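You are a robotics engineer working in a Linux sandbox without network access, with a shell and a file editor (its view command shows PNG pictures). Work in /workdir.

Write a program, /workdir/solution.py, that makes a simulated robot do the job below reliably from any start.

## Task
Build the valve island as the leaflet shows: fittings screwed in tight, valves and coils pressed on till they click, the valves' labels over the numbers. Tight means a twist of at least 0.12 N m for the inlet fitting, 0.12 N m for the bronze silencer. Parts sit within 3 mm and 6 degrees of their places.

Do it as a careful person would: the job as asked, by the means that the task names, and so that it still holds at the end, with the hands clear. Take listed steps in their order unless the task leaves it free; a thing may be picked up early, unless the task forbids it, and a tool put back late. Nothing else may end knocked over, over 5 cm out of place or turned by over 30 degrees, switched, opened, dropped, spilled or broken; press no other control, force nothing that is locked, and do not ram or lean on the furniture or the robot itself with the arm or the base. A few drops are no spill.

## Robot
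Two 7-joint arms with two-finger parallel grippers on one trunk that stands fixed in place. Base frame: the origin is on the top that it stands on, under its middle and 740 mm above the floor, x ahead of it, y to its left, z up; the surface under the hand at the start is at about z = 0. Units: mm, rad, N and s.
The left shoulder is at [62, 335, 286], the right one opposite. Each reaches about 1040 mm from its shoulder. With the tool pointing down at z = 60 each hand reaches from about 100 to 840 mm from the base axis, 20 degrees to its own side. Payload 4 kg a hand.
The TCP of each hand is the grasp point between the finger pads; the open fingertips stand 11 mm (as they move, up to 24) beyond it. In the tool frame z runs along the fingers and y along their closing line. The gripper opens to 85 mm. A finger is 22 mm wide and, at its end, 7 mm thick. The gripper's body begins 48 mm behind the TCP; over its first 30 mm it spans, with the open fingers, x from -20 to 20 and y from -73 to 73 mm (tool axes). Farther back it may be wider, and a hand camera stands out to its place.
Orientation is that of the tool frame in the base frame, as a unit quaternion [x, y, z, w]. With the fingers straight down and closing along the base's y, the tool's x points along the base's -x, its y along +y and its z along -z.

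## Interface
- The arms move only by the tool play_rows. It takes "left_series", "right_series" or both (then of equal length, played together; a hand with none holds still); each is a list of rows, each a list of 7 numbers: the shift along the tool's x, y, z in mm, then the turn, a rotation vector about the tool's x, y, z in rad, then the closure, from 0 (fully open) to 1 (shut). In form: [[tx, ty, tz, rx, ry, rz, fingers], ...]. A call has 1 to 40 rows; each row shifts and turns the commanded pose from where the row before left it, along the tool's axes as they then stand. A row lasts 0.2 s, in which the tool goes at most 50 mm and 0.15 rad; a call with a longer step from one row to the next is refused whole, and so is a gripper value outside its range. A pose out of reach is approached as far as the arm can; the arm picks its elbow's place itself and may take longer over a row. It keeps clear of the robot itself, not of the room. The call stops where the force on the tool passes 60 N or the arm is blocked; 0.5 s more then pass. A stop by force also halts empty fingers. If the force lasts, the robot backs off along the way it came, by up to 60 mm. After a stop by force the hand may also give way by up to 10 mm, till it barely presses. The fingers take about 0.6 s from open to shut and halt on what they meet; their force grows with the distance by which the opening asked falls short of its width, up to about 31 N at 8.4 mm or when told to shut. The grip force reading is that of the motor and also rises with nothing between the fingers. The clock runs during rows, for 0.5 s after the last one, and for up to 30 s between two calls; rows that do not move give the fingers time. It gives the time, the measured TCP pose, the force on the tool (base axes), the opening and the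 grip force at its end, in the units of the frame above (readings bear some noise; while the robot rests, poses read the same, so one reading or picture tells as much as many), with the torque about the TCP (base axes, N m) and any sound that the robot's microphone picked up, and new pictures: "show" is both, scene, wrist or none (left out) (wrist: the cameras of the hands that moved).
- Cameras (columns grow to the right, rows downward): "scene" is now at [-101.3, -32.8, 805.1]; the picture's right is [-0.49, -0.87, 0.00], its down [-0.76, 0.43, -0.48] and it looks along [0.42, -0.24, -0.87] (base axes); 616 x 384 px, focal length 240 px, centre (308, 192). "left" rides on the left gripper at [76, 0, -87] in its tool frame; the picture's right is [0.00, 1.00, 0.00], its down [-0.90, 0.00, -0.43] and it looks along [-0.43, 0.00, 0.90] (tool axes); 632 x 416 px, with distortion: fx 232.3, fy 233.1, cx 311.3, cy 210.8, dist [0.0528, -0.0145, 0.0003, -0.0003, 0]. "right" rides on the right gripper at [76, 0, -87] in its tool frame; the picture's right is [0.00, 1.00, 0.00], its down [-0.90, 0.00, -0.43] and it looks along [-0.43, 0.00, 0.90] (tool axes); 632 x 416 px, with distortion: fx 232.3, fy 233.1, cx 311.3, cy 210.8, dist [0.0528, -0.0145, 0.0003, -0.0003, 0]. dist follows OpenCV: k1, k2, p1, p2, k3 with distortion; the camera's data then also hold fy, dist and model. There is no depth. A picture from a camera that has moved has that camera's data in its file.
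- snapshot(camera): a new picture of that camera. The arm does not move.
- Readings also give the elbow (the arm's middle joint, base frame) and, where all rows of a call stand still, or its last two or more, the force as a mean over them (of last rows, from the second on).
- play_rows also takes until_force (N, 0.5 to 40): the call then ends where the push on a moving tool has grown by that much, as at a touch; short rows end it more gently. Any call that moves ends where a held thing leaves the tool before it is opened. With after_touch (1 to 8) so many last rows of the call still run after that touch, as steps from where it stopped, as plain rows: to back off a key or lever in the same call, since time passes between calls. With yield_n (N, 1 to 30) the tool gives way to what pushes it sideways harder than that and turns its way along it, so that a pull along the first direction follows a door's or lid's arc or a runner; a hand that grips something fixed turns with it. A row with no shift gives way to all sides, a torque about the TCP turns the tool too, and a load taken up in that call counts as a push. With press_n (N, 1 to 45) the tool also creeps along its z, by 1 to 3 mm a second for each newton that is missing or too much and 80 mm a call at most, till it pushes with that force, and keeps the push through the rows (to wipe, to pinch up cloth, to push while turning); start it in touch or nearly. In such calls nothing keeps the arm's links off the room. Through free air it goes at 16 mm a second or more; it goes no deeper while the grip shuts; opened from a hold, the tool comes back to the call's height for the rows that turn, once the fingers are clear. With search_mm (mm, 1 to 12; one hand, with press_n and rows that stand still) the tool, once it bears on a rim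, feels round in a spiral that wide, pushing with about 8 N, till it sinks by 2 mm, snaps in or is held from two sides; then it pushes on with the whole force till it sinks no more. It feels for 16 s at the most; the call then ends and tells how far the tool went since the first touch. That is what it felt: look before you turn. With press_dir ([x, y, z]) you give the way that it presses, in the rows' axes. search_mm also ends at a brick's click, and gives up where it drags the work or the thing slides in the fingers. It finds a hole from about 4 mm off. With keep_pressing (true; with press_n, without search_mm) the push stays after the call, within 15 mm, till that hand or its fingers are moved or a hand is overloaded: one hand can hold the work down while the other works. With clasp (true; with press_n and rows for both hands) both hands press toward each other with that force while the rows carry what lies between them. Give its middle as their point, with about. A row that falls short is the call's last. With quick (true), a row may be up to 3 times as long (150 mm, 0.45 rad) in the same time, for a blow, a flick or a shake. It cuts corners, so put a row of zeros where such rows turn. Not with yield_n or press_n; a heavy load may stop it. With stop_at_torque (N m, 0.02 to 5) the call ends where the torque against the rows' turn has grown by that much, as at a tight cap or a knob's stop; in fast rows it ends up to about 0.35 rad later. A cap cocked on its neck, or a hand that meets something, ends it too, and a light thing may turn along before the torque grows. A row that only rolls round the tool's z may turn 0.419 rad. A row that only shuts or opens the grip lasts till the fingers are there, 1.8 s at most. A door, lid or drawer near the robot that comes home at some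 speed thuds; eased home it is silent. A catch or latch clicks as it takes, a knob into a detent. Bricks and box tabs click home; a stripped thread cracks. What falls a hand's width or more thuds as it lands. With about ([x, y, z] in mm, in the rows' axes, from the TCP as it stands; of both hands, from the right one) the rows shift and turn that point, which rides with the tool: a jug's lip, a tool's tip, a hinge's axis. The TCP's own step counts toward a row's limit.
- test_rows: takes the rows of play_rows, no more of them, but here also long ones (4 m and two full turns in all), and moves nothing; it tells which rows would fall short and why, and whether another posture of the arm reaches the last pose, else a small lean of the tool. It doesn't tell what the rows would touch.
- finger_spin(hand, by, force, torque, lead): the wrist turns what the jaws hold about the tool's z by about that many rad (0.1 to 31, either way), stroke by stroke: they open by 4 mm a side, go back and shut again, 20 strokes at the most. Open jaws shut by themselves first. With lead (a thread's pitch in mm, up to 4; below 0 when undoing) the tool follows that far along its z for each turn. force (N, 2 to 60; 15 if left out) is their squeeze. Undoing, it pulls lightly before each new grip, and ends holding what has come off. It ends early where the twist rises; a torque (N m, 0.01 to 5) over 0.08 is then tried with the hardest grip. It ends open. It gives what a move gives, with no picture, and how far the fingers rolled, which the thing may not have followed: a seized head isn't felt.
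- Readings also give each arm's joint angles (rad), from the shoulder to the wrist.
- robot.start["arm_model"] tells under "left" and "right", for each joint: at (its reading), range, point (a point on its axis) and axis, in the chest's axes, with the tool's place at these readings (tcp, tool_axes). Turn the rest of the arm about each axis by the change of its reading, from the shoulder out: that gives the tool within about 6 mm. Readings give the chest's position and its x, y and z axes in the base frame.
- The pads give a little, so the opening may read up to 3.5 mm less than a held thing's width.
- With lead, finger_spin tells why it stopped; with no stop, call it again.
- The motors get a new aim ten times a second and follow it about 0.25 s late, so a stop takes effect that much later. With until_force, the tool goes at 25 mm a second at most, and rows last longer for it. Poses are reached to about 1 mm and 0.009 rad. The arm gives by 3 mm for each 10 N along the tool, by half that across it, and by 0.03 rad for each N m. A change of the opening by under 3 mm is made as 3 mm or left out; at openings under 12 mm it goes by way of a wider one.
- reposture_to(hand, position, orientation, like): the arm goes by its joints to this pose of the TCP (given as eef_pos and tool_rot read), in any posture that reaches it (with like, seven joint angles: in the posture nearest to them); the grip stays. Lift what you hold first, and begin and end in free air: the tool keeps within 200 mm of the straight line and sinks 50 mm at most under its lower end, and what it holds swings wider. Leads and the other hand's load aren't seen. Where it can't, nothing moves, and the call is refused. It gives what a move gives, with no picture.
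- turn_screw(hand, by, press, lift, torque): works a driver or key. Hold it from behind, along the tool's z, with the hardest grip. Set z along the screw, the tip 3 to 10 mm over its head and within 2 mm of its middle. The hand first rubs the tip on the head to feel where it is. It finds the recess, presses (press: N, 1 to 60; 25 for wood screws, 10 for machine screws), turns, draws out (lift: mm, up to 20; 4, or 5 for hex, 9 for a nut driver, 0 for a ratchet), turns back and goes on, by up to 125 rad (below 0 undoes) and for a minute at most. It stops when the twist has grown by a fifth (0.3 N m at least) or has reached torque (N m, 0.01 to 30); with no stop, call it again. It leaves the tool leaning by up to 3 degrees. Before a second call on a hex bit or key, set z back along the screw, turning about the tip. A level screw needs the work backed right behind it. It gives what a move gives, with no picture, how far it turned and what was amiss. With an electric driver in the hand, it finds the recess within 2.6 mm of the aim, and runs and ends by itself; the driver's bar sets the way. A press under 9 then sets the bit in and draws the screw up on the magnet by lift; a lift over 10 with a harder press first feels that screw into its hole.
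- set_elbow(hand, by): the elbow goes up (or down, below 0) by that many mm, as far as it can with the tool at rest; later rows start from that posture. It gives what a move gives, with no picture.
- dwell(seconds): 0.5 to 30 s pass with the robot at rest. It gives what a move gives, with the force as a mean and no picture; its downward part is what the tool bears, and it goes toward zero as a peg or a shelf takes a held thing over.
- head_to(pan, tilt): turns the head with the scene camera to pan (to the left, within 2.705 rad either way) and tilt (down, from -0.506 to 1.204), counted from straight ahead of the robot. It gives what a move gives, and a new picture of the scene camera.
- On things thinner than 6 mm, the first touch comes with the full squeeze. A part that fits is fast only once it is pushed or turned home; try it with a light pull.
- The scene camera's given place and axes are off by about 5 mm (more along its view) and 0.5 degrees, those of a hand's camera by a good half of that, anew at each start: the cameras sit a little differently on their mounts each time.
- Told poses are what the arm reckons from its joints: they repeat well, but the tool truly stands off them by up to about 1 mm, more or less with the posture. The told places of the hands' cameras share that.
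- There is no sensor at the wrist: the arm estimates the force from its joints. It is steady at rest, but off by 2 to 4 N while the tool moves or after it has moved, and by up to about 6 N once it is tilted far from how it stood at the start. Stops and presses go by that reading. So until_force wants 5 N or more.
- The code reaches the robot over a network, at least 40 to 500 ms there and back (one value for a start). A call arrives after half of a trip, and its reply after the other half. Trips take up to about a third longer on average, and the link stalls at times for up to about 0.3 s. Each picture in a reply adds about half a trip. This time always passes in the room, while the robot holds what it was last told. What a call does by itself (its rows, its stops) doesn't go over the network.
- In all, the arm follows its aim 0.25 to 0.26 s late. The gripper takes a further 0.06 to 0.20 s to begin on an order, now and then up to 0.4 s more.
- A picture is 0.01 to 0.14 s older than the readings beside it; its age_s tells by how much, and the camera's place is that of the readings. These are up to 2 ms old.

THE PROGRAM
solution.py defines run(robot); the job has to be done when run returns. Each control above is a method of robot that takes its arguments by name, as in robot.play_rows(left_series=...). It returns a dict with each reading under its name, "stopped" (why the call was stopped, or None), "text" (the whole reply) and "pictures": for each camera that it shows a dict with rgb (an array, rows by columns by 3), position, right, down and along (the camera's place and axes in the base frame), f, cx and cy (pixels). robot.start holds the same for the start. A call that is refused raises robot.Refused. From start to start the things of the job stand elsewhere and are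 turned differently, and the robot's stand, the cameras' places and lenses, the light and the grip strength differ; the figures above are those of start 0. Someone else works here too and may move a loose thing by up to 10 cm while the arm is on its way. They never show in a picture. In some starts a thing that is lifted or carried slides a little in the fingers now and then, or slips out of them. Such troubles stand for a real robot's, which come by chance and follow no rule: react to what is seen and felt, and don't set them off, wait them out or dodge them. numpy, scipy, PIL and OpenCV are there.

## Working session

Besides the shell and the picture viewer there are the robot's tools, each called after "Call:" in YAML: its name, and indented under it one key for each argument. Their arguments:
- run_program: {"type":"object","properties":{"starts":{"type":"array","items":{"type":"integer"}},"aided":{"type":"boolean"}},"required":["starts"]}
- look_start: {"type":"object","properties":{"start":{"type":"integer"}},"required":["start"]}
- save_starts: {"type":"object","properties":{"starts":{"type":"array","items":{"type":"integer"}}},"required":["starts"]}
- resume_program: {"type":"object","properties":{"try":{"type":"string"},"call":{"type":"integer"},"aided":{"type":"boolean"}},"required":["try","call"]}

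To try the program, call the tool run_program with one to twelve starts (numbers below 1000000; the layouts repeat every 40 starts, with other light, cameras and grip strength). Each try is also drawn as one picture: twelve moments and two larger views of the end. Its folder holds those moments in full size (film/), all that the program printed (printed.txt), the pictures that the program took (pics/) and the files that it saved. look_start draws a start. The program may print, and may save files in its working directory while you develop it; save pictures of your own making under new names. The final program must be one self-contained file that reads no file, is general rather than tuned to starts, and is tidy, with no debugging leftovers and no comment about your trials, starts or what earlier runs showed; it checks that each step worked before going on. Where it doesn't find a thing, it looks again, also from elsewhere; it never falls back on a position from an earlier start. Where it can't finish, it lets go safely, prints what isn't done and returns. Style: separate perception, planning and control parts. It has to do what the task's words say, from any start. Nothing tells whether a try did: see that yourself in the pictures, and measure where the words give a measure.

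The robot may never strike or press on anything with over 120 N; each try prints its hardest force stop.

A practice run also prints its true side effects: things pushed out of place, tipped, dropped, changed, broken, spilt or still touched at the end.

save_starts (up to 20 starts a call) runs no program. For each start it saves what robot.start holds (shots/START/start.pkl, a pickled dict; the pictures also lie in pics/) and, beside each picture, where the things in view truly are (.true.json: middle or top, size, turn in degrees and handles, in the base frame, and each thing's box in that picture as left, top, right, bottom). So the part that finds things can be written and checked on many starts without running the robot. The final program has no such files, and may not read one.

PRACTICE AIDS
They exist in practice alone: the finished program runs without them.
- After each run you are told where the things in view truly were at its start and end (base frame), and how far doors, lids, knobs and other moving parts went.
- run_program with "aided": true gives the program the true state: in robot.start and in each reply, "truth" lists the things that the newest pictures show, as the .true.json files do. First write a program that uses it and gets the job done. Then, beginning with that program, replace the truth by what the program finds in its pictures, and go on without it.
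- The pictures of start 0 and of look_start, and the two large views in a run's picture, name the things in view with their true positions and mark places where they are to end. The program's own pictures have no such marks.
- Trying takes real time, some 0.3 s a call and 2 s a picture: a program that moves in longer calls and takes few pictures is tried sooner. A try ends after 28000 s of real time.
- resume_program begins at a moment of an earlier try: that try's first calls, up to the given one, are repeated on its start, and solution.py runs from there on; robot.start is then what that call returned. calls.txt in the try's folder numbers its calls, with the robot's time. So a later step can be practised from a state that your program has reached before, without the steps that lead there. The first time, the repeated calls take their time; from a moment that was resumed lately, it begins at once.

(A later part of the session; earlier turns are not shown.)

```bash
cd /workdir && cat dev/p0*.py dev/p1*.py dev/p2*.py
```

```text
"""Builds the valve island: fittings screwed in, valves and coils pressed on.

The parts of this file, in order: geometry, shapes, perception, planning, control, the job.
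Units are mm, rad and N. A pose is a 4 x 4 matrix that maps a thing's frame into the base frame.
"""
from collections import Counter, namedtuple
from contextlib import suppress
from copy import copy
from functools import cached_property, lru_cache
from itertools import islice, product

import cv2
import numpy as np
from scipy.sparse.csgraph import dijkstra
from scipy.spatial.transform import Rotation

# ======================================================================================
# Geometry
# ======================================================================================

X, Y, Z = np.eye(3)
DEG = np.pi / 180


def unit(v):
    v = np.asarray(v, float)
    return v / np.maximum(np.linalg.norm(v, axis=-1, keepdims=True), 1e-12)


def pose(axes=None, origin=(0, 0, 0)):
    T = np.eye(4)
    if axes is not None:
        T[:3, :3] = axes
    T[:3, 3] = origin
    return T


def shift(x=0.0, y=0.0, z=0.0):
    return pose(None, (x, y, z))


def turn(axis, angle):
    return pose(cv2.Rodrigues(np.asarray(axis, float) * angle)[0])


def twist(motion):
    """The pose for a shift (first three numbers) and a rotation vector (last three)."""
    motion = np.asarray(motion, float)
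    return pose(cv2.Rodrigues(motion[3:].copy())[0], motion[:3])


def inverse(T):
    return pose(T[:3, :3].T, -T[:3, :3].T @ T[:3, 3])


def carry(T, points):
    return np.asarray(points, float) @ T[:3, :3].T + T[:3, 3]


def aim(z, x, origin=(0, 0, 0)):
    """The pose with this z axis whose x axis is nearest to x."""
    z = unit(z)
    x = unit(np.asarray(x, float) - z * np.dot(x, z))
    return pose(np.column_stack([x, np.cross(z, x), z]), origin)


def heading(angle):
    return np.array([np.cos(angle), np.sin(angle), 0.0])


def bearing(v):
    return float(np.arctan2(v[1], v[0]))


def rotation_between(A, B):
    """The rotation vector, in A's axes, that turns pose A into pose B."""
    return Rotation.from_matrix(A[:3, :3].T @ B[:3, :3]).as_rotvec()


def angle_between(A, B):
    return float(np.linalg.norm(rotation_between(A, B)))


def distance(A, B):
    return float(np.linalg.norm(A[:3, 3] - B[:3, 3]))


def blend(A, B, share):
    """The pose that share of the way from A to B."""
    T = A @ turn(rotation_between(A, B), share)
    T[:3, 3] = A[:3, 3] + share * (B[:3, 3] - A[:3, 3])
    return T


def raised(T, height):
    return shift(z=height) @ T


def ground(centre, reach, spacing, z=0.0):
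    """A square grid of points on a level."""
    steps = np.arange(-reach, reach + spacing / 2, spacing)
    return np.stack(np.meshgrid(centre[0] + steps, centre[1] + steps, z, indexing="ij"), -1)[:, :, 0]


def wrap(angle):
    return (angle + np.pi) % (2 * np.pi) - np.pi


# ======================================================================================
# Shapes: what the things look like and how much room they take
# ======================================================================================

class Solid:
    """A convex piece between two level rings of corners, each in anticlockwise order."""

    def __init__(self, low, high, paint=None, smooth=False, top_paint=None, lines="all"):
        """lines tells which of its edges pictures are searched for: all, outline, top or none."""
        self.low, self.high = np.asarray(low, float), np.asarray(high, float)
        self.paint, self.top_paint, self.smooth, self.lines = paint, top_paint, smooth, lines
        self.sides = unit(np.cross(np.roll(self.low, -1, 0) - self.low, self.high - self.low))
        self.normals = np.vstack([self.sides, -Z, Z])
        self.offsets = np.r_[(self.sides * self.low).sum(1), -self.low[0, 2], self.high[0, 2]]

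    def edges(self):
        """Each edge's two ends, the normals of its two faces, and whether it is a crease."""
        for k, side in enumerate(self.sides):
            following, crease = (k + 1) % len(self.sides), self.lines != "outline"
            if self.lines != "none":
                yield self.high[k], self.high[following], side, Z, crease
            if self.lines in ("all", "outline"):
                yield self.low[k], self.low[following], side, -Z, crease
                yield self.low[k], self.high[k], side, self.sides[k - 1], crease and not self.smooth

    def skin(self, spacing):
        """Points spread evenly over the faces, each with its normal and its paint."""
        height = self.high[0, 2] - self.low[0, 2]
        lengths = np.linalg.norm(np.roll(self.low, -1, 0) - self.low, axis=1)
        marks = np.r_[0, np.cumsum(lengths)]
        for way, share in product(marks[-1] * middles(marks[-1], spacing), middles(height, spacing)):
            k = np.searchsorted(marks, way) - 1
            ring = self.low + share * (self.high - self.low)
            step = (ring[(k + 1) % len(ring)] - ring[k]) * (way - marks[k]) / lengths[k]
            yield ring[k] + step, self.sides[k], self.paint
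        top_paint = self.paint if self.top_paint is None else self.top_paint
        for ring, normal, paint in ((self.low, -Z, self.paint), (self.high, Z, top_paint)):
            start, size = ring.min(0), np.ptp(ring, axis=0)
            for a, b in product(middles(size[0], spacing), middles(size[1], spacing)):
                point = start + size * (a, b, 0)
                if (self.normals @ point - self.offsets).max() < 1e-6:
                    yield point, normal, paint


def middles(length, spacing):
    """The middles, as shares of a length, of its equal pieces of about that spacing."""
    count = max(1, int(length / spacing + 0.537))
    return (np.arange(count) + 0.5) / count


def circle(radius, z, at=(0, 0), corners=20):
    angles = np.arange(corners) * 2 * np.pi / corners
    return np.column_stack([at[0] + radius * np.cos(angles), at[1] + radius * np.sin(angles),
                            np.full(corners, z)])


def rectangle(xs, ys, z):
    (left, right), (near, far) = sorted(xs), sorted(ys)
    return [(left, near, z), (right, near, z), (right, far, z), (left, far, z)]


def box(xs, ys, zs, paint=None, **style):
    return Solid(*(rectangle(xs, ys, z) for z in zs), paint, **style)


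def centred_box(length, width, zs, paint=None, **style):
    return box((-length / 2, length / 2), (-width / 2, width / 2), zs, paint, **style)


def rod(radii, zs, paint=None, at=(0, 0), **style):
    radii = np.broadcast_to(radii, 2)
    return Solid(circle(radii[0], zs[0], at), circle(radii[1], zs[1], at), paint, True, **style)


def hexagon(flats, zs, paint):
    return Solid(*(circle(flats / np.sqrt(3), z, corners=6) for z in zs), paint)


class Shape:
    """Solids in one frame, with rings drawn on their top faces and spots of other paint."""

    def __init__(self, solids, rings=(), spots=(), spacing=2.5, grain=4.0):
        self.solids = solids
        self.normals = np.vstack([solid.normals for solid in solids])
        self.offsets = np.concatenate([solid.offsets for solid in solids])
        self.starts = np.cumsum([0] + [len(solid.offsets) for solid in solids[:-1]])
        self.corners = np.vstack([ring for solid in solids for ring in (solid.low, solid.high)])
        self.middle = (self.corners.min(0) + self.corners.max(0)) / 2
        self.radius = np.linalg.norm(self.corners - self.middle, axis=1).max()
        edges = [edge for solid in solids for edge in solid.edges()]
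        edges += [(a, b, Z, Z, True) for ring in rings for a, b in zip(ring, np.roll(ring, -1, 0))]
        marks = [(a + share * (b - a), unit(b - a), first, second, crease)
                 for a, b, first, second, crease in edges
                 for share in middles(np.linalg.norm(b - a), spacing)]
        if marks:
            self.edge, self.tangent, self.first, self.second, self.crease = map(np.array, zip(*marks))
        marks = [(*mark, k) for k, solid in enumerate(solids) if solid.paint for mark in solid.skin(grain) if mark[2]]
        if marks:
            outer = self.depth(np.array([mark[0] + 0.3 * mark[1] for mark in marks])) > 0
            marks = [mark for mark, keep in zip(marks, outer) if keep] + [(*spot, len(solids)) for spot in spots]
            self.skin, self.facing, self.paint, self.piece = map(np.array, zip(*marks))

    def depth(self, points):
        """About how far each point is outside the shape; below zero inside it."""
        heights = points @ self.normals.T - self.offsets
        return np.maximum.reduceat(heights, self.starts, axis=-1).min(-1)

    def hides(self, points, eye, margin=-0.15):
        """Whether the shape, grown by the margin, is in the way from the eye to each point."""
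        room = self.offsets + margin - self.normals @ eye
        rate = (points - eye) @ self.normals.T
        share = room / np.where(np.abs(rate) < 1e-9, 1e-9, rate)
        enter = np.maximum.reduceat(np.where(rate < -1e-9, share, 0), self.starts, axis=1)
        leave = np.minimum.reduceat(np.where(rate < -1e-9, 1, share), self.starts, axis=1)
        return (enter < np.minimum(leave, 1)).any(1)

    def edges_seen(self, eye):
        """The indices of the edge points that show from this eye."""
        sight = eye - self.edge
        first, second = (sight * self.first).sum(1) > 0, (sight * self.second).sum(1) > 0
        index = np.flatnonzero((first ^ second) | (self.crease & first))
        return index[~self.hides(self.edge[index], eye)]

    def outline_seen(self, eye, gap):
        """Points that show from this eye just outside the shape's outline."""
        sight = unit(eye - self.edge)
        first, second = (sight * self.first).sum(1), (sight * self.second).sum(1)
        outward = unit(np.abs(second)[:, None] * self.first + np.abs(first)[:, None] * self.second)
        beyond = (self.edge + gap * outward - 60 * sight)[first * second < 0]
        return beyond[~self.hides(beyond, eye, gap / 2)]

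    def skin_seen(self, eye):
        """The indices of the surface points that show from this eye, and their weights.

        A point counts by how squarely it shows, and for more on a small piece.
        """
        square = (unit(eye - self.skin) * self.facing).sum(1)
        index = np.flatnonzero(square > 0.15)
        index = index[~self.hides(self.skin[index], eye)]
        areas = np.bincount(self.piece[index], square[index])
        return index, square[index] / np.sqrt(areas[self.piece[index]] + 3)


# --- The work -------------------------------------------------------------------------
# The manifold's frame: origin on the bench under its middle, x away from the numbers,
# y towards the inlet. A part's frame: origin under its foot, z up as it is fitted; a
# valve's label is at its -x end.

DECK = 30.0
PIN_X, PIN_HEIGHT = (-20.0, 8.0), 6.5
STATION_Y = [38.0 * (2.5 - k) for k in range(6)]
INLET_PORT, EXHAUST_PORTS = (0.0, 143.0), [(25.0, -143.0), (-25.0, -143.0)]
RACK_TOP, RACK_HOLES = 12.0, [(0.0, y) for y in (-55.0, 0.0, 55.0)]
VALVE_TOP, STEM_TOP, STEM_X = 26.0, 47.0, 26.0
COIL_HEIGHT = 22.0
THREAD = 8.0

# The leaflet: the valves from station 1 to 6, each with its number of stems.
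VALVE_ROW = [("red", 2), ("white", 1), ("blue", 2), ("yellow", 1), ("green", 1), ("orange", 2)]

MANIFOLD = Shape(
    [centred_box(90, 326, (0, DECK), "pale", lines="top"), centred_box(96, 356, (0, 6), lines="none")]
    + [rod((4.0, 3.3), (DECK, DECK + PIN_HEIGHT - 0.3), None, at, lines="outline")
       for at in product(PIN_X, STATION_Y)],
    rings=[circle(6.7, DECK - 0.9, at) for at in [INLET_PORT] + EXHAUST_PORTS], spacing=4, grain=12)
RACK = Shape(
    [centred_box(36, 156, (0, RACK_TOP), "slate", lines="top"), centred_box(40, 176, (0, 3), lines="none")],
    rings=[circle(6.8, RACK_TOP, at) for at in RACK_HOLES], spacing=3, grain=8)
VALVE_BODY = Shape([centred_box(82, 20, (0, VALVE_TOP))], spacing=1000)


class Kind:
    """A sort of part. rests lists its poses on the bench, one for each way it can lie there."""

    def __init__(self, name, family, shape, rests, paints, stems=()):
        self.name, self.family, self.shape = name, family, shape
        self.rests, self.paints, self.stems = rests, paints, stems
        self.tilt_doubt = (2 if family == "valve" else 4) * DEG


def rest_of(T):
    return "upright" if T[2, 2] > 0.7 else "inverted" if T[2, 2] < -0.7 else "lying"


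def valve_kind(colour, count):
    paint, stems = "pale" if colour == "white" else colour, (STEM_X, -STEM_X)[:count]
    solids = [centred_box(82, 20, (0, 8), "pale"), centred_box(82, 20, (8, VALVE_TOP), paint)]
    solids += [rod(4.2, (VALVE_TOP, STEM_TOP - 1), "pale", (x, 0), lines="outline") for x in stems]
    lying = [shift(z=10) @ turn(X, side * 90 * DEG) @ shift(z=-17) for side in (1, -1)[:3 - count]]
    return Kind(colour + " valve", "valve", Shape(solids), [np.eye(4)] + lying, (paint,), stems)


def fitting_kind(name, head, droop, paints):
    solids = [rod(6, (0, THREAD), "bronze", lines="outline"), hexagon(20, (THREAD, 20), paints[0])] + head
    lying = shift(z=11.5) @ turn(Y, 90 * DEG + droop) @ shift(z=-20)
    on_head = shift(z=head[-1].high[0, 2]) @ turn(X, np.pi)
    return Kind(name, "fitting", Shape(solids, spacing=2, grain=3.5), [np.eye(4), lying, on_head], paints)


def coil_kind():
    ring = [(point, Z, "pale") for point in circle(7.4, COIL_HEIGHT, corners=12)]
    bore = [(point, Z, "dark") for point in circle(2.5, COIL_HEIGHT, corners=5)]
    solids = [rod(10.7, (0, COIL_HEIGHT), "dark", top_paint="", lines="outline"),
              rod(11.05, (13.5, 18.5), "bronze", top_paint="", lines="none")]
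    shape = Shape(solids, [circle(9.45, COIL_HEIGHT), circle(5.45, COIL_HEIGHT)], ring + bore, 2, 4.4)
    lying = shift(z=10.7) @ turn(Y, 90 * DEG) @ shift(z=-COIL_HEIGHT / 2)
    on_head = shift(z=COIL_HEIGHT) @ turn(X, np.pi)
    return Kind("coil", "coil", shape, [np.eye(4), lying, on_head], ("dark", "pale"))


VALVES = [valve_kind(colour, count) for colour, count in VALVE_ROW]
INLET = fitting_kind("inlet fitting", [rod(9.5, (20, 32), "pale"), rod(9.7, (32, 36), "blue")],
                     0.0, ("pale", "blue"))
SILENCER = fitting_kind("silencer", [rod((8.7, 7.7), (20, 43.5), "bronze")], 7 * DEG, ("bronze",))
COIL = coil_kind()

Seat = namedtuple("Seat", "name kind place")
"""Where a part belongs, in the manifold's frame."""

# The seats in the order of the leaflet's steps.
SEATS = [
    Seat("inlet fitting", INLET, shift(*INLET_PORT, DECK - THREAD)),
    *(Seat(f"silencer {k + 1}", SILENCER, shift(*port, DECK - THREAD)) for k, port in enumerate(EXHAUST_PORTS)),
    *(Seat(f"{kind.name} at station {k + 1}", kind, shift(0, STATION_Y[k], DECK)) for k, kind in enumerate(VALVES)),
    *(Seat(f"{'rear' if x > 0 else 'front'} coil at station {k + 1}", COIL, shift(x, STATION_Y[k], DECK + VALVE_TOP))
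      for k, kind in enumerate(VALVES) for x in kind.stems),
]
NEEDED = Counter(seat.kind for seat in SEATS)


# --- The robot ------------------------------------------------------------------------

HANDS = ("left", "right")
FULL_OPENING = 85
HAND_CAMERA = aim((-0.430, 0, 0.903), Y, (76.35, 0, -86.8))
PALM = [box((-20, 20), (-45, 45), (-95, -47)), rod(41, (-170, -88)),
        box((-57, -30), (-20, 20), (-118, -73))]
CAMERA_BODY = [box((67, 104), (-14, 14), (-112, -73)), box((35, 91), (-47, 47), (-162, -132))]
MAST = Shape([rod(53, (0, 48)), rod(47, (48, 66)), box((-125, 75), (-29, 29), (86, 110)),
              Solid(rectangle((-40, 15), (-17, 17), 110), rectangle((-150, -65), (-17, 17), 650))], spacing=1000)
COLUMN = Shape([rod(48, (0, 335))], spacing=1000)


def finger_reach(width):
    """How far the fingertips stand beyond the TCP at this opening."""
    return np.sqrt(57.5 ** 2 - (width / 2 - 5.5) ** 2) - 33.0


def fingers(width, pieces):
    """Boxes for both fingers; a piece is its half width, its span outward and its span up."""
    tip = finger_reach(width)
    return [box((-half, half), side * (width / 2 + np.array(out)), (tip - up[1], tip - up[0]))
            for side in (1, -1) for half, out, up in pieces]


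@lru_cache(maxsize=None)
def hand_solids(width):
    pieces = [(11, (0, 7), (0, 37.5)), (7, (7, 13), (7, 26)), (14, (4, 22), (26, 44))]
    solids, tip, gap = fingers(width, pieces) + PALM, finger_reach(width), width / 2
    for side in (1, -1):
        knuckle = side * np.array([15, 62 + gap / 7])
        solids += [box((-19, 19), (side * max(gap - 14, 3), side * (gap + 16)), (-92, tip - 40)),
                   box((-13, 13), knuckle, (-96, tip - 82)),
                   Solid(rectangle((-13, 13), knuckle, tip - 82),
                         rectangle((-13, 13), (side * (gap + 8), side * (gap + 32)), tip - 44))]
    return solids


@lru_cache(maxsize=None)
def hand_outline(width):
    """The hand as it blocks its own camera."""
    return Shape(hand_solids(width), spacing=1000)


def pads(width):
    """The finger pads as the hand's camera sees them."""
    solids = []
    for pad in fingers(width, [(10.8, (0.1, 6.8), (4.0, 38.0))]):
        tip = pad.high * (0.7, 1, 1) + (0, 0, 3.0)
        solids += [pad, Solid(pad.high, tip, lines="outline")]
    return Shape(solids, spacing=2)


def ball_angles(turns, sign):
    """The angles about z, y and z that make up these rotations; the middle one has that sign."""
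    return np.column_stack([np.arctan2(sign * turns[:, 1, 2], sign * turns[:, 0, 2]),
                            sign * np.arccos(np.clip(turns[:, 2, 2], -1, 1)),
                            np.arctan2(sign * turns[:, 2, 1], -sign * turns[:, 2, 0])])


class Arm:
    """The kinematics of one arm, for many postures at once."""

    LINKS = ((0, 1, 48), (1, 3, 52), (3, 5, 48), (5, 6, 44), (6, 7, 95))

    def __init__(self, model, chest):
        self.at = np.array(model["at"])
        self.limits = np.array(model["range"])
        self.points = carry(chest, model["point"])
        self.axes = unit(np.array(model["axis"]) @ chest[:3, :3].T)
        x, _, z = model["tool_axes"]
        self.tool = chest @ aim(z, x, model["tcp"])
        self.foot = self.points[0] * (1, 1, 0)
        (tool,), (points,), (axes,) = self.forward(np.zeros(7))
        self.signs = np.sign(axes.sum(1))
        self.shoulder = self.foot + Z * points[1, 2]
        self.lengths = np.diff([points[1, 2], points[3, 2], points[5, 2], tool[2, 3]])
        self.mounting = tool[:3, :3]

    def forward(self, joints):
        """The tool poses, and the points and directions of the joints' axes."""
        joints = np.atleast_2d(joints)
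        R, t = np.broadcast_to(np.eye(3), (len(joints), 3, 3)), np.zeros((len(joints), 3))
        points, axes = [], []
        for point, axis, angle in zip(self.points, self.axes, (joints - self.at).T[:, :, None, None]):
            points.append(R @ point + t)
            axes.append(R @ axis)
            K = np.cross(np.eye(3), axis)
            R = R @ (np.eye(3) + np.sin(angle) * K + (1 - np.cos(angle)) * (K @ K))
            t = points[-1] - R @ point
        T = np.tile(np.eye(4), (len(joints), 1, 1))
        T[:, :3, :3], T[:, :3, 3] = R, t
        return T @ self.tool, np.stack(points, 1), np.stack(axes, 1)

    def backward(self, tools, swivel, wrist):
        """The joint angles for tool poses, not numbers where those are too far or too near.

        swivel is the elbow's angle from its highest place, wrist the sign of the wrist's bend.
        """
        upper, fore, hand = self.lengths
        span = tools[:, :3, 3] - hand * tools[:, :3, 2] - self.shoulder
        far, along = np.linalg.norm(span, axis=1, keepdims=True), unit(span)
        cosine = (upper ** 2 + far ** 2 - fore ** 2) / (2 * upper * far)
        cosine = np.where(np.abs(cosine) < 1, cosine, np.nan)
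        up, swivel = unit(Z - along * along[:, 2:]), np.reshape(swivel, (-1, 1))
        out = up * np.cos(swivel) + np.cross(along, up) * np.sin(swivel)
        first = along * cosine + out * np.sqrt(1 - cosine ** 2)
        second, hinge = (span - upper * first) / fore, np.cross(out, along)
        above, below = (np.stack([np.cross(hinge, link), hinge, link], -1) for link in (first, second))
        rest = below.transpose(0, 2, 1) @ tools[:, :3, :3] @ self.mounting.T
        return self.signs * np.column_stack([
            ball_angles(above, np.where(above[:, 2, 0] < 0, 1, -1)),
            np.arccos(np.clip((first * second).sum(1), -1, 1)), ball_angles(rest, wrist)])

    def swivel(self, joints):
        """The elbow's angle from its highest place."""
        points = self.forward(joints)[1][0]
        along, elbow = unit(points[5] - points[1]), points[3] - points[1]
        up = unit(Z - along * along[2])
        return np.arctan2(elbow @ np.cross(along, up), elbow @ up)

    def allows(self, joints, slack):
        return ((joints > self.limits[:, 0] + slack) & (joints < self.limits[:, 1] - slack)).all(-1)

    def hanging(self, towards, reach, height, roll):
        """The posture with the tool pointing down at that bearing, reach and height from the foot."""
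        tool = aim(-Z, Y, self.foot + reach * heading(towards) + height * Z)
        return np.r_[self.backward(tool[None], 0, 1)[0, :6], roll]

    def parked(self, joints):
        """The posture in which the arm waits, out at its own side."""
        return self.hanging(np.sign(self.foot[1]) * 125 * DEG, 330, 360, np.clip(joints[6], -2.5, 2.5))

    @cached_property
    def vias(self):
        """High postures by way of which the arm may get from one posture to another."""
        return [self.hanging(towards * DEG, reach, height, 0) for towards in range(-140, 141, 35)
                for reach, height in ((200, 360), (360, 360), (330, 180), (520, 360))]

    def outline(self, joints, margin):
        """The links, and last the hand, as shapes with their poses."""
        (tool,), (points,), _ = self.forward(joints)
        points = np.vstack([self.foot, points[1:], tool[:3, 3] - 60 * tool[:3, 2]])
        return [(link_shape(round(np.linalg.norm(points[b] - points[a]), -1), radius + margin),
                 aim(points[b] - points[a], (0.6, 0.7, 0.01), points[a])) for a, b, radius in self.LINKS]


@lru_cache(maxsize=None)
def link_shape(length, radius):
    ends = [circle(1.05 * radius, z, corners=10) for z in (-radius, length + radius)]
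    return Shape([Solid(*ends, lines="none")])
```

```bash
cd /workdir && cat dev/p3*.py
```

```text
# ======================================================================================
# Perception
# ======================================================================================

def cloud(paint, share, mean, spread, ties):
    """A cluster of a paint's colours (see View.colours), from its spreads and their correlations."""
    ab, av, bv = ties
    covariance = np.outer(spread, spread) * [[1, ab, av], [ab, 1, bv], [av, bv, 1]]
    return paint, share, mean, np.linalg.inv(np.linalg.cholesky(covariance))


PAINT_CLOUDS = [cloud(*row) for row in [
    ("mat", 3.86, (0.01, 0.0, 0.01), (0.02, 0.017, 0.065), (0.5, -0.1, 0.0)),
    ("mat", 0.14, (0.02, 0.01, -0.24), (0.023, 0.02, 0.13), (0.4, -0.1, 0.1)),
    ("mat", 0.05, (0.02, -0.01, -0.65), (0.03, 0.03, 0.25), (0.3, 0.0, 0.0)),
    ("pale", 1.1, (0.2, 0.08, 0.54), (0.027, 0.033, 0.242), (-0.5, -0.2, 0.5)),
    ("pale", 0.35, (0.1, -0.01, -0.3), (0.054, 0.04, 0.249), (0.4, 0.5, 0.6)),
    ("pale", 0.05, (0.32, -0.05, -0.04), (0.117, 0.127, 0.269), (-0.2, -0.2, 0.1)),
    ("dark", 0.53, (0.1, 0.06, -1.75), (0.094, 0.089, 0.275), (0.6, -0.5, -0.6)),
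    ("dark", 0.47, (0.15, -0.14, -1.08), (0.12, 0.116, 0.389), (-0.6, -0.2, 0.4)),
    ("slate", 0.25, (0.19, 0.15, -0.6), (0.025, 0.025, 0.17), (0.2, 0.0, 0.0)),
    ("bronze", 0.53, (0.39, -0.38, 0.07), (0.07, 0.104, 0.324), (-0.8, -0.5, 0.7)),
    ("bronze", 0.47, (0.26, -0.34, -0.5), (0.086, 0.14, 0.231), (-0.6, 0.0, 0.2)),
    ("red", 0.4, (1.07, 0.06, -0.13), (0.148, 0.048, 0.183), (-0.4, -0.3, 0.3)),
    ("red", 0.1, (0.89, -0.02, -0.89), (0.322, 0.052, 0.299), (-0.2, -0.4, 0.2)),
    ("blue", 0.44, (-0.16, 0.63, -0.05), (0.109, 0.081, 0.2), (-0.7, 0.3, -0.1)),
    ("blue", 0.16, (-0.21, 0.47, -0.62), (0.168, 0.203, 0.337), (-0.9, 0.4, -0.5)),
    ("yellow", 0.42, (0.4, -1.03, 0.21), (0.043, 0.259, 0.176), (-0.3, -0.1, 0.3)),
    ("yellow", 0.08, (0.34, -0.89, -0.6), (0.084, 0.391, 0.287), (-0.8, -0.3, 0.5)),
    ("green", 0.4, (-0.36, -0.22, -0.13), (0.119, 0.064, 0.156), (0.8, 0.3, 0.3)),
    ("green", 0.1, (-0.36, -0.26, -0.92), (0.198, 0.121, 0.298), (0.9, 0.6, 0.6)),
    ("orange", 0.41, (0.83, -0.46, 0.08), (0.065, 0.139, 0.167), (-0.7, -0.2, 0.3)),
    ("orange", 0.09, (0.74, -0.5, -0.79), (0.178, 0.231, 0.232), (-0.9, -0.3, 0.3)),
]]


def sample(image, pixels):
    """An image's values at fractional pixels, given in an array of any shape."""
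    flat = np.asarray(pixels, np.float32).reshape(-1, 2)
    rows = np.zeros((len(flat) // 1024 + 1, 1024, 2), np.float32)
    rows.reshape(-1, 2)[:len(flat)] = flat
    values = cv2.remap(image, rows, None, cv2.INTER_LINEAR, borderMode=cv2.BORDER_REPLICATE)
    return values.reshape(-1, *image.shape[2:])[:len(flat)].reshape(pixels.shape[:-1] + image.shape[2:])


class View:
    """A picture with its camera's pose and lens.

    robot and things list the shapes, each with its pose, that are known to block its sight.
    """

    def __init__(self, picture, camera, robot=(), things=(), known_mat=None):
        self.robot, self.things, self.known_mat = list(robot), list(things), known_mat
        self.rgb = np.asarray(picture["rgb"])[..., :3].astype(np.float32)
        self.camera, self.eye = camera, camera[:3, 3]
        self.focal = np.array([picture["f"], picture.get("fy", picture["f"])])
        self.centre = np.array([picture["cx"], picture["cy"]]) - 0.5
        self.lens = np.array(picture.get("dist", np.zeros(5)), float)
        self.size = np.array(self.rgb.shape[1::-1])
        self.tone = cv2.GaussianBlur(np.sqrt(self.rgb + 4), (0, 0), 0.6)

    def project(self, points):
        local = carry(inverse(self.camera), points)
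        flat = np.clip(local[..., :2] / np.maximum(local[..., 2:], 1e-3), -1.7, 1.7)
        x, y = flat[..., 0], flat[..., 1]
        k1, k2, p1, p2, k3 = self.lens
        r2 = np.minimum(x * x + y * y, 3.2)
        gain = 1 + r2 * (k1 + r2 * (k2 + r2 * k3))
        bent = np.stack([x * gain + 2 * p1 * x * y + p2 * (r2 + 2 * x * x),
                         y * gain + 2 * p2 * x * y + p1 * (r2 + 2 * y * y)], -1)
        return bent * self.focal + self.centre

    def scale(self, points):
        """Millimetres per pixel at these points."""
        return np.linalg.norm(np.asarray(points) - self.eye, axis=-1) / self.focal[0]

    def on_bench(self, points):
        """Where the lines of sight through these points meet the bench."""
        return self.eye + (points - self.eye) * self.eye[2] / np.maximum(self.eye[2] - points[..., 2:], 5)

    def frames(self, points, border=4):
        """Whether each point is in the picture."""
        pixels = self.project(points)
        return ((pixels > border) & (pixels < self.size - 1 - border)).all(-1)

    def shows(self, points, skip=None):
        """Whether each point is in the picture and behind no known thing."""
        seen, blockers = self.frames(points), [thing for thing in self.robot + self.things if thing[0] is not skip]
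        if blockers:
            offsets = np.array([carry(T, shape.middle) for shape, T in blockers]) - self.eye
            aside = (offsets ** 2).sum(1) - np.maximum(unit(points - self.eye) @ offsets.T, 0) ** 2
            near = seen[..., None] & (aside < [shape.radius ** 2 for shape, _ in blockers])
            for k in np.flatnonzero(near.reshape(-1, len(offsets)).any(0)):
                (shape, T), risk = blockers[k], near[..., k]
                seen[risk] &= ~shape.hides(carry(inverse(T), points[risk]), carry(inverse(T), self.eye), 0.4)
        return seen

    @cached_property
    def logs(self):
        """Per pixel, on a log scale: red to green, blue to green, brightness."""
        red, green, blue = np.log(cv2.GaussianBlur(self.rgb, (0, 0), 0.6) + 10).transpose(2, 0, 1)
        return np.dstack([red - green, blue - green, (red + green + blue) / 3])

    @cached_property
    def mat(self):
        """The mat's colour; at first sight, the greenest that fills a good part of the picture."""
        logs, mat = self.logs[::6, ::6].reshape(-1, 3), self.known_mat
        if mat is None:
            lit = logs[logs[:, 2] > np.percentile(logs[:, 2], 90) - 1.1]
            mat = np.median(lit[lit[:, 0] <= np.percentile(lit[:, 0], 20)], 0)
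        alike = logs[(np.abs(logs - mat) < (0.06, 0.06, 0.7)).all(1)]
        return np.median(alike, 0) if len(alike) > 200 else mat

    @cached_property
    def colours(self):
        """The logs against the mat's, with the unevenness of the light taken out."""
        colours = self.logs - self.mat
        coarse = colours[4::8, 4::8]
        on_mat = (np.abs(coarse) < (0.07, 0.07, 0.9)).all(2).astype(np.float32)
        light = cv2.GaussianBlur(on_mat * coarse[..., 2], (0, 0), 3) / (cv2.GaussianBlur(on_mat, (0, 0), 3) + 0.02)
        colours[..., 2] -= cv2.resize(light, tuple(self.size))
        return colours

    @cached_property
    def paints(self):
        """Per paint, a picture of how likely each pixel shows it."""
        odds = {}
        for paint, share, mean, inverse_spread in PAINT_CLOUDS:
            miss = cv2.transform(self.colours - np.float32(mean), np.float32(inverse_spread))
            cloud = np.float32(share * np.linalg.det(inverse_spread)) / (1 + (miss * miss).sum(2) / 6) ** 4.5
            odds[paint] = odds.get(paint, 0) + cloud
        total = sum(odds.values()) + np.float32(1e-4)
        return {paint: cloud / total for paint, cloud in odds.items()}


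Edges = namedtuple("Edges", "index target normal weight")


def find_edges(view, shape, T, reach):
    """For each edge point that shows, the picture's edge within reach pixels across it."""
    index = shape.edges_seen(carry(inverse(T), view.eye))
    index = index[view.shows(carry(T, shape.edge[index]), skip=shape)]
    pixels = view.project(carry(T, shape.edge[index]))
    along = view.project(carry(T, shape.edge[index] + 0.5 * shape.tangent[index])) - pixels
    along = unit(along)
    normal = along[:, ::-1] * (1, -1)
    steps = np.arange(-np.ceil(2 * reach) - 2, np.ceil(2 * reach) + 3) * 0.5
    lines = pixels[:, None] + steps[:, None] * normal[:, None]
    profile = sum(sample(view.tone, lines + side * along[:, None]) for side in (-0.8, 0, 0.8)) / 3
    slope = np.linalg.norm(profile[:, 2:] - profile[:, :-2], axis=2)
    before, at, after, steps = slope[:, :-2], slope[:, 1:-1], slope[:, 2:], steps[2:-2]
    worth = np.where((at >= before) & (at > after), at / (at + 0.6), 0) * np.exp(-(steps / reach) ** 2)
    best = np.arange(len(index)), worth.argmax(1)
    before, at, after = before[best], at[best], after[best]
    offset = steps[best[1]] + 0.25 * np.clip((after - before) / np.maximum(2 * at - before - after, 1e-6), -1, 1)
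    weight = np.where(worth[best] > 0, at ** 2 / (at ** 2 + 0.45 ** 2), 0)
    return Edges(index, pixels + offset[:, None] * normal, normal, weight)


def edge_misses(view, shape, T, edges):
    return ((view.project(carry(T, shape.edge[edges.index])) - edges.target) * edges.normal).sum(1)


def settle(misses, weight, values, spread, tolerance):
    """One robust Gauss-Newton step; spread is how far each value is expected from zero."""
    base = misses(values)
    slopes = np.column_stack([(misses(values + 0.01 * step) - base) / 0.01 for step in np.diag(spread)])
    weight = weight / (1 + (base / tolerance) ** 2) ** 2
    normal = slopes.T @ (slopes * weight[:, None]) + np.eye(len(spread))
    return values - spread * np.linalg.solve(normal, slopes.T @ (weight * base) + values / spread)


def refine(pieces, posed, spread, reaches):
    """The pose that best lays shapes' edges on the pictures'.

    A piece is a view, a shape and the shape's place in the frame that is sought; posed maps
    free values, each expected within its spread of zero, to that frame's pose.
    """
    values, spread = np.zeros(len(spread)), np.array(spread, float)
    for reach in reaches:
        found = [find_edges(view, shape, posed(values) @ place, reach) for view, shape, place in pieces]

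        def misses(values):
            T = posed(values)
            return np.concatenate([edge_misses(view, shape, T @ place, edges)
                                   for (view, shape, place), edges in zip(pieces, found)])

        values = settle(misses, np.concatenate([edges.weight for edges in found]), values, spread, reach / 2)
    return posed(values)


def refine_resting(view, shape, T, reaches, rolls=False):
    """Refines a pose by sliding and swivelling it on its support, and maybe by rolling it."""
    middle = carry(T, shape.middle)

    def posed(values):
        moved = shift(*(middle + (*values[:2], 0))) @ turn(Z, values[2]) @ shift(*-middle) @ T
        return moved @ turn(Z, values[3]) if rolls else moved

    return refine([(view, shape, np.eye(4))], posed, (4, 4, 0.1, 0.3)[:3 + rolls], reaches)


def edge_support(view, shape, T):
    """The share of the shape's visible edges that the picture bears out."""
    edges = find_edges(view, shape, T, 1.5)
    fit = edges.weight * np.exp(-(edge_misses(view, shape, T, edges) / 1.1) ** 2)
    return float(fit.mean()) if len(fit) else 0.0


def paint_agreement(view, shape, index, pixels):
    """How likely the pixels (one for each skin point, along the last axis) have that point's paint."""
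    agreement = np.zeros(pixels.shape[:-1])
    for paint in set(shape.paint[index]):
        own = shape.paint[index] == paint
        agreement[..., own] = sample(view.paints[paint], pixels[..., own, :])
    return agreement


class Sighting:
    """How well a picture bears out a part at a pose, each from 0 to 1.

    share is how much of it shows; paint and edge are how well its colours and edges agree;
    free is how much of what shows next to it, known things apart, is bare mat.
    """

    def __init__(self, view, kind, T):
        self.kind, self.pose, shape = kind, T, kind.shape
        eye, self.scale = carry(inverse(T), view.eye), view.scale(carry(T, shape.middle))
        index, weight = shape.skin_seen(eye)
        points = carry(T, shape.skin[index])
        shown = weight * view.shows(points, skip=shape)
        self.share = shown.sum() / max(weight.sum(), 1e-6)
        self.paint = shown @ paint_agreement(view, shape, index, view.project(points)) / max(shown.sum(), 1e-6)
        self.edge = edge_support(view, shape, T)
        around = view.on_bench(carry(T, shape.outline_seen(eye, 1.5 + 2.5 * self.scale)))
        mat = sample(view.paints["mat"], view.project(around[view.shows(around, skip=shape)]))
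        self.free = (mat.sum() + 3) / (len(mat) + 4)
        self.merit = self.paint ** 2 * self.edge * np.sqrt(self.free)
        self.credible = self.share > 0.5 and self.paint > 0.6 and self.edge > 0.27
        self.convincing = self.credible and self.share > 0.6 and self.free > 0.55 and self.merit > 0.18


def sight(view, kind, T):
    """Fits a resting part to the picture, starting from a pose near its true one."""
    reach = np.clip(3.0 / view.scale(T[:3, 3]), 2, 5)
    T = refine_resting(view, kind.shape, T, (reach, reach, 0.7 * reach, 1.5))
    rolls = kind.family == "fitting" and rest_of(T) == "lying"
    if kind.family == "fitting":
        T = max((T @ turn(Z, roll * DEG) for roll in range(0, 60, 10)),
                key=lambda rolled: edge_support(view, kind.shape, rolled))
    return Sighting(view, kind, refine_resting(view, kind.shape, T, (1.5, 1.2), rolls))


def best_sighting(view, kind, place):
    """The best way to see a part of this kind resting about this place, or None."""
    shape, trials = kind.shape, []
    slides = (ground((0, 0), 4, 1) * (4.0 if kind.family == "valve" else 2.5)).reshape(-1, 1, 3)
    for rest, resting in enumerate(kind.rests):
        is_round = kind.family != "valve" and rest_of(resting) != "lying"
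        for yaw in [0] if is_round else np.arange(24) * 15 * DEG:
            T = turn(Z, yaw) @ resting
            T = shift(*((place - carry(T, shape.middle)) * (1, 1, 0))) @ T
            eye = carry(inverse(T), view.eye)
            index, weight = (values[::1 + len(values) // 100] for values in shape.skin_seen(eye))
            inside = paint_agreement(view, shape, index, view.project(carry(T, shape.skin[index]) + slides))
            around = view.on_bench(carry(T, shape.outline_seen(eye, 5)[::4]))
            free = sample(view.paints["mat"], view.project(around + slides)).mean(1)
            scores = inside @ weight / weight.sum() * (0.6 + 0.4 * free)
            trials.append((scores.max(), rest, yaw, shift(*slides[scores.argmax(), 0]) @ T))
    trials.sort(key=lambda trial: -trial[0])
    chosen = []
    for score, rest, yaw, T in trials:
        fresh = all(rest != other[0] or abs(wrap(yaw - other[1])) > 20 * DEG for other in chosen)
        if fresh and score > max(0.35, 0.75 * trials[0][0]) and len(chosen) < 6:
            chosen.append((rest, yaw, T))
    best = best_of(sight(view, kind, T) for _, _, T in chosen)
    return polished(view, best) if best and best.credible else best


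def polished(view, seen):
    """The best fit from starts all round a sighting."""
    nudges = [shift(*(seen.kind.shape.radius / 9 * heading(angle * DEG))) for angle in range(0, 360, 60)]
    return best_of([seen] + [sight(view, seen.kind, nudge @ seen.pose) for nudge in nudges])


def best_of(sightings):
    return max(filter(None, sightings), key=lambda seen: seen.merit, default=None)


def seeds(view, kind, grid, pixels, allowed):
    """The middles of the patches with the kind's paints, in a grid of points that show at these pixels."""
    blur = (8.0 if kind.family == "valve" else 5.0) / np.linalg.norm(grid[0, 1] - grid[0, 0])
    shares = [cv2.GaussianBlur(sample(view.paints[paint], pixels) * allowed, (0, 0), blur) for paint in kind.paints]
    strength = sum(shares)
    mixed = np.min([cv2.GaussianBlur(share, (0, 0), blur) for share in shares], 0) > 0.025
    peaks = (strength >= cv2.dilate(strength, np.ones((7, 7)))) & (strength > 0.4) & mixed
    points, weights, middles = grid[strength > 0.25], strength[strength > 0.25], []
    for middle in grid[peaks][np.argsort(-strength[peaks])]:
        for _ in range(3):
            near = np.linalg.norm(points - middle, axis=1) < kind.shape.radius
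            middle = np.average(points[near], 0, weights[near])
        if all(np.linalg.norm(middle - other) > 8 for other in middles):
            middles.append(middle)
    return middles


def find_block(view, shape, centre, reach):
    """The likeliest pose of a long block of one paint within reach of a place, and its score (0 to 1)."""
    block, spacing = shape.solids[0], 5.0
    half = block.high.max(0)
    grid = ground(centre, reach + half[1], spacing, half[2])
    votes = (sample(view.paints[block.paint], view.project(grid)) - 0.5) * view.shows(grid, skip=shape)
    offsets, trials = ground((0, 0), spacing * (half[1] // spacing + 8), spacing), []
    for yaw in np.arange(-90, 90, 3) * DEG:
        outside = (np.abs(carry(turn(Z, -yaw), offsets)) - half)[..., :2].max(-1)
        inner, band = outside < 0, (outside >= 0) & (outside < 24)
        scores = cv2.filter2D(np.float32(votes), -1, inner / inner.sum() - band / band.sum(),
                              borderType=cv2.BORDER_CONSTANT)
        trials.append((shift(*grid.reshape(-1, 3)[scores.argmax(), :2]) @ turn(Z, yaw), float(scores.max())))
    return max(trials, key=lambda trial: trial[1])


def fit_block(view, shape, rough):
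    """The exact pose of a block, whichever way round it lies, and how well its edges agree."""
    starts = [rough @ shift(x, y) for x, y in product((-7, 0, 7), (-9, 0, 9))]
    near = max((refine_resting(view, shape, T, (5, 4, 3, 2)) for T in starts),
               key=lambda T: edge_support(view, shape, T))
    poses = [refine_resting(view, shape, near @ turn(Z, yaw), (4, 3, 2, 1.5, 1.2)) for yaw in (0, np.pi)]
    return max(((T, edge_support(view, shape, T)) for T in poses), key=lambda fit: fit[1])


def label_evidence(view, kind, T):
    """Above zero where the picture has a coloured valve's label at its -x end, below at the other."""
    plain, painted = (next(np.array(mean[:2]) for paint, _, mean, _ in PAINT_CLOUDS if paint == wanted)
                      for wanted in ("pale", kind.paints[0]))
    for end in (-1, 1):
        points = carry(T, [(41 * end, y, z) for y in range(-5, 6, 2) for z in range(14, 21, 2)])
        square = unit(view.eye - points.mean(0)) @ T[:3, 0] * end
        if 12 * square / view.scale(points[0]) > 4 and view.shows(points, skip=kind.shape).all():
            hue = sample(view.colours, view.project(points))[:, :2].mean(0)
            tint = (hue - plain) @ (painted - plain) / np.sum((painted - plain) ** 2)
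            return end * float(np.clip((tint - 0.45) / 0.2, -1, 1))
    return 0.0


def stem_evidence(view, kind, T):
    """Above zero where the picture has a valve's only stem at its +x end, below at the other."""
    eye, evidence = carry(inverse(T), view.eye), 0.0
    for end in (-1, 1):
        points = carry(T, [(STEM_X * end, 0, z) for z in range(30, 45, 2)])
        behind = view.on_bench(points)
        free = view.shows(behind, skip=kind.shape) & ~VALVE_BODY.hides(carry(inverse(T), behind), eye, 2)
        pixels = view.project(points[free])
        evidence += end * (sample(view.paints["pale"], pixels) - sample(view.paints["mat"], pixels)).sum() / 6
    return float(evidence)


class HandCamera:
    """A hand's camera, whose true place on the hand is learnt from how it sees the open pads."""

    def __init__(self):
        self.place, self.pad_views, self.mat = HAND_CAMERA, [], None

    def learn(self, picture, width):
        if width < FULL_OPENING - 2 or len(self.pad_views) >= 5:
            return
        self.pad_views.append((View(picture, np.eye(4)), pads(width), np.eye(4)))

        def fitted(start, views, reaches):
            return inverse(refine(views, lambda values: inverse(start @ twist(values)),
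                                  (3, 3, 3, 0.005, 0.005, 0.005), reaches))

        def support(place):
            return sum(edge_support(view, shape, inverse(place)) for view, shape, _ in self.pad_views)

        starts = [HAND_CAMERA @ shift(*offset) for offset in product((-4, 0, 4), (-4, 0, 4), (-8, -3, 3, 8))]
        places = [fitted(start, self.pad_views[-1:], (8, 5, 3, 2)) for start in starts[:36 * (len(self.pad_views) < 3)]]
        best = max(places + [self.place], key=support)
        self.place = fitted(pose(HAND_CAMERA[:3, :3], best[:3, 3]), self.pad_views, (4, 3, 2, 1.5, 1.2, 1.2))


def told_camera(picture):
    return aim(picture["along"], picture["right"], picture["position"])
```

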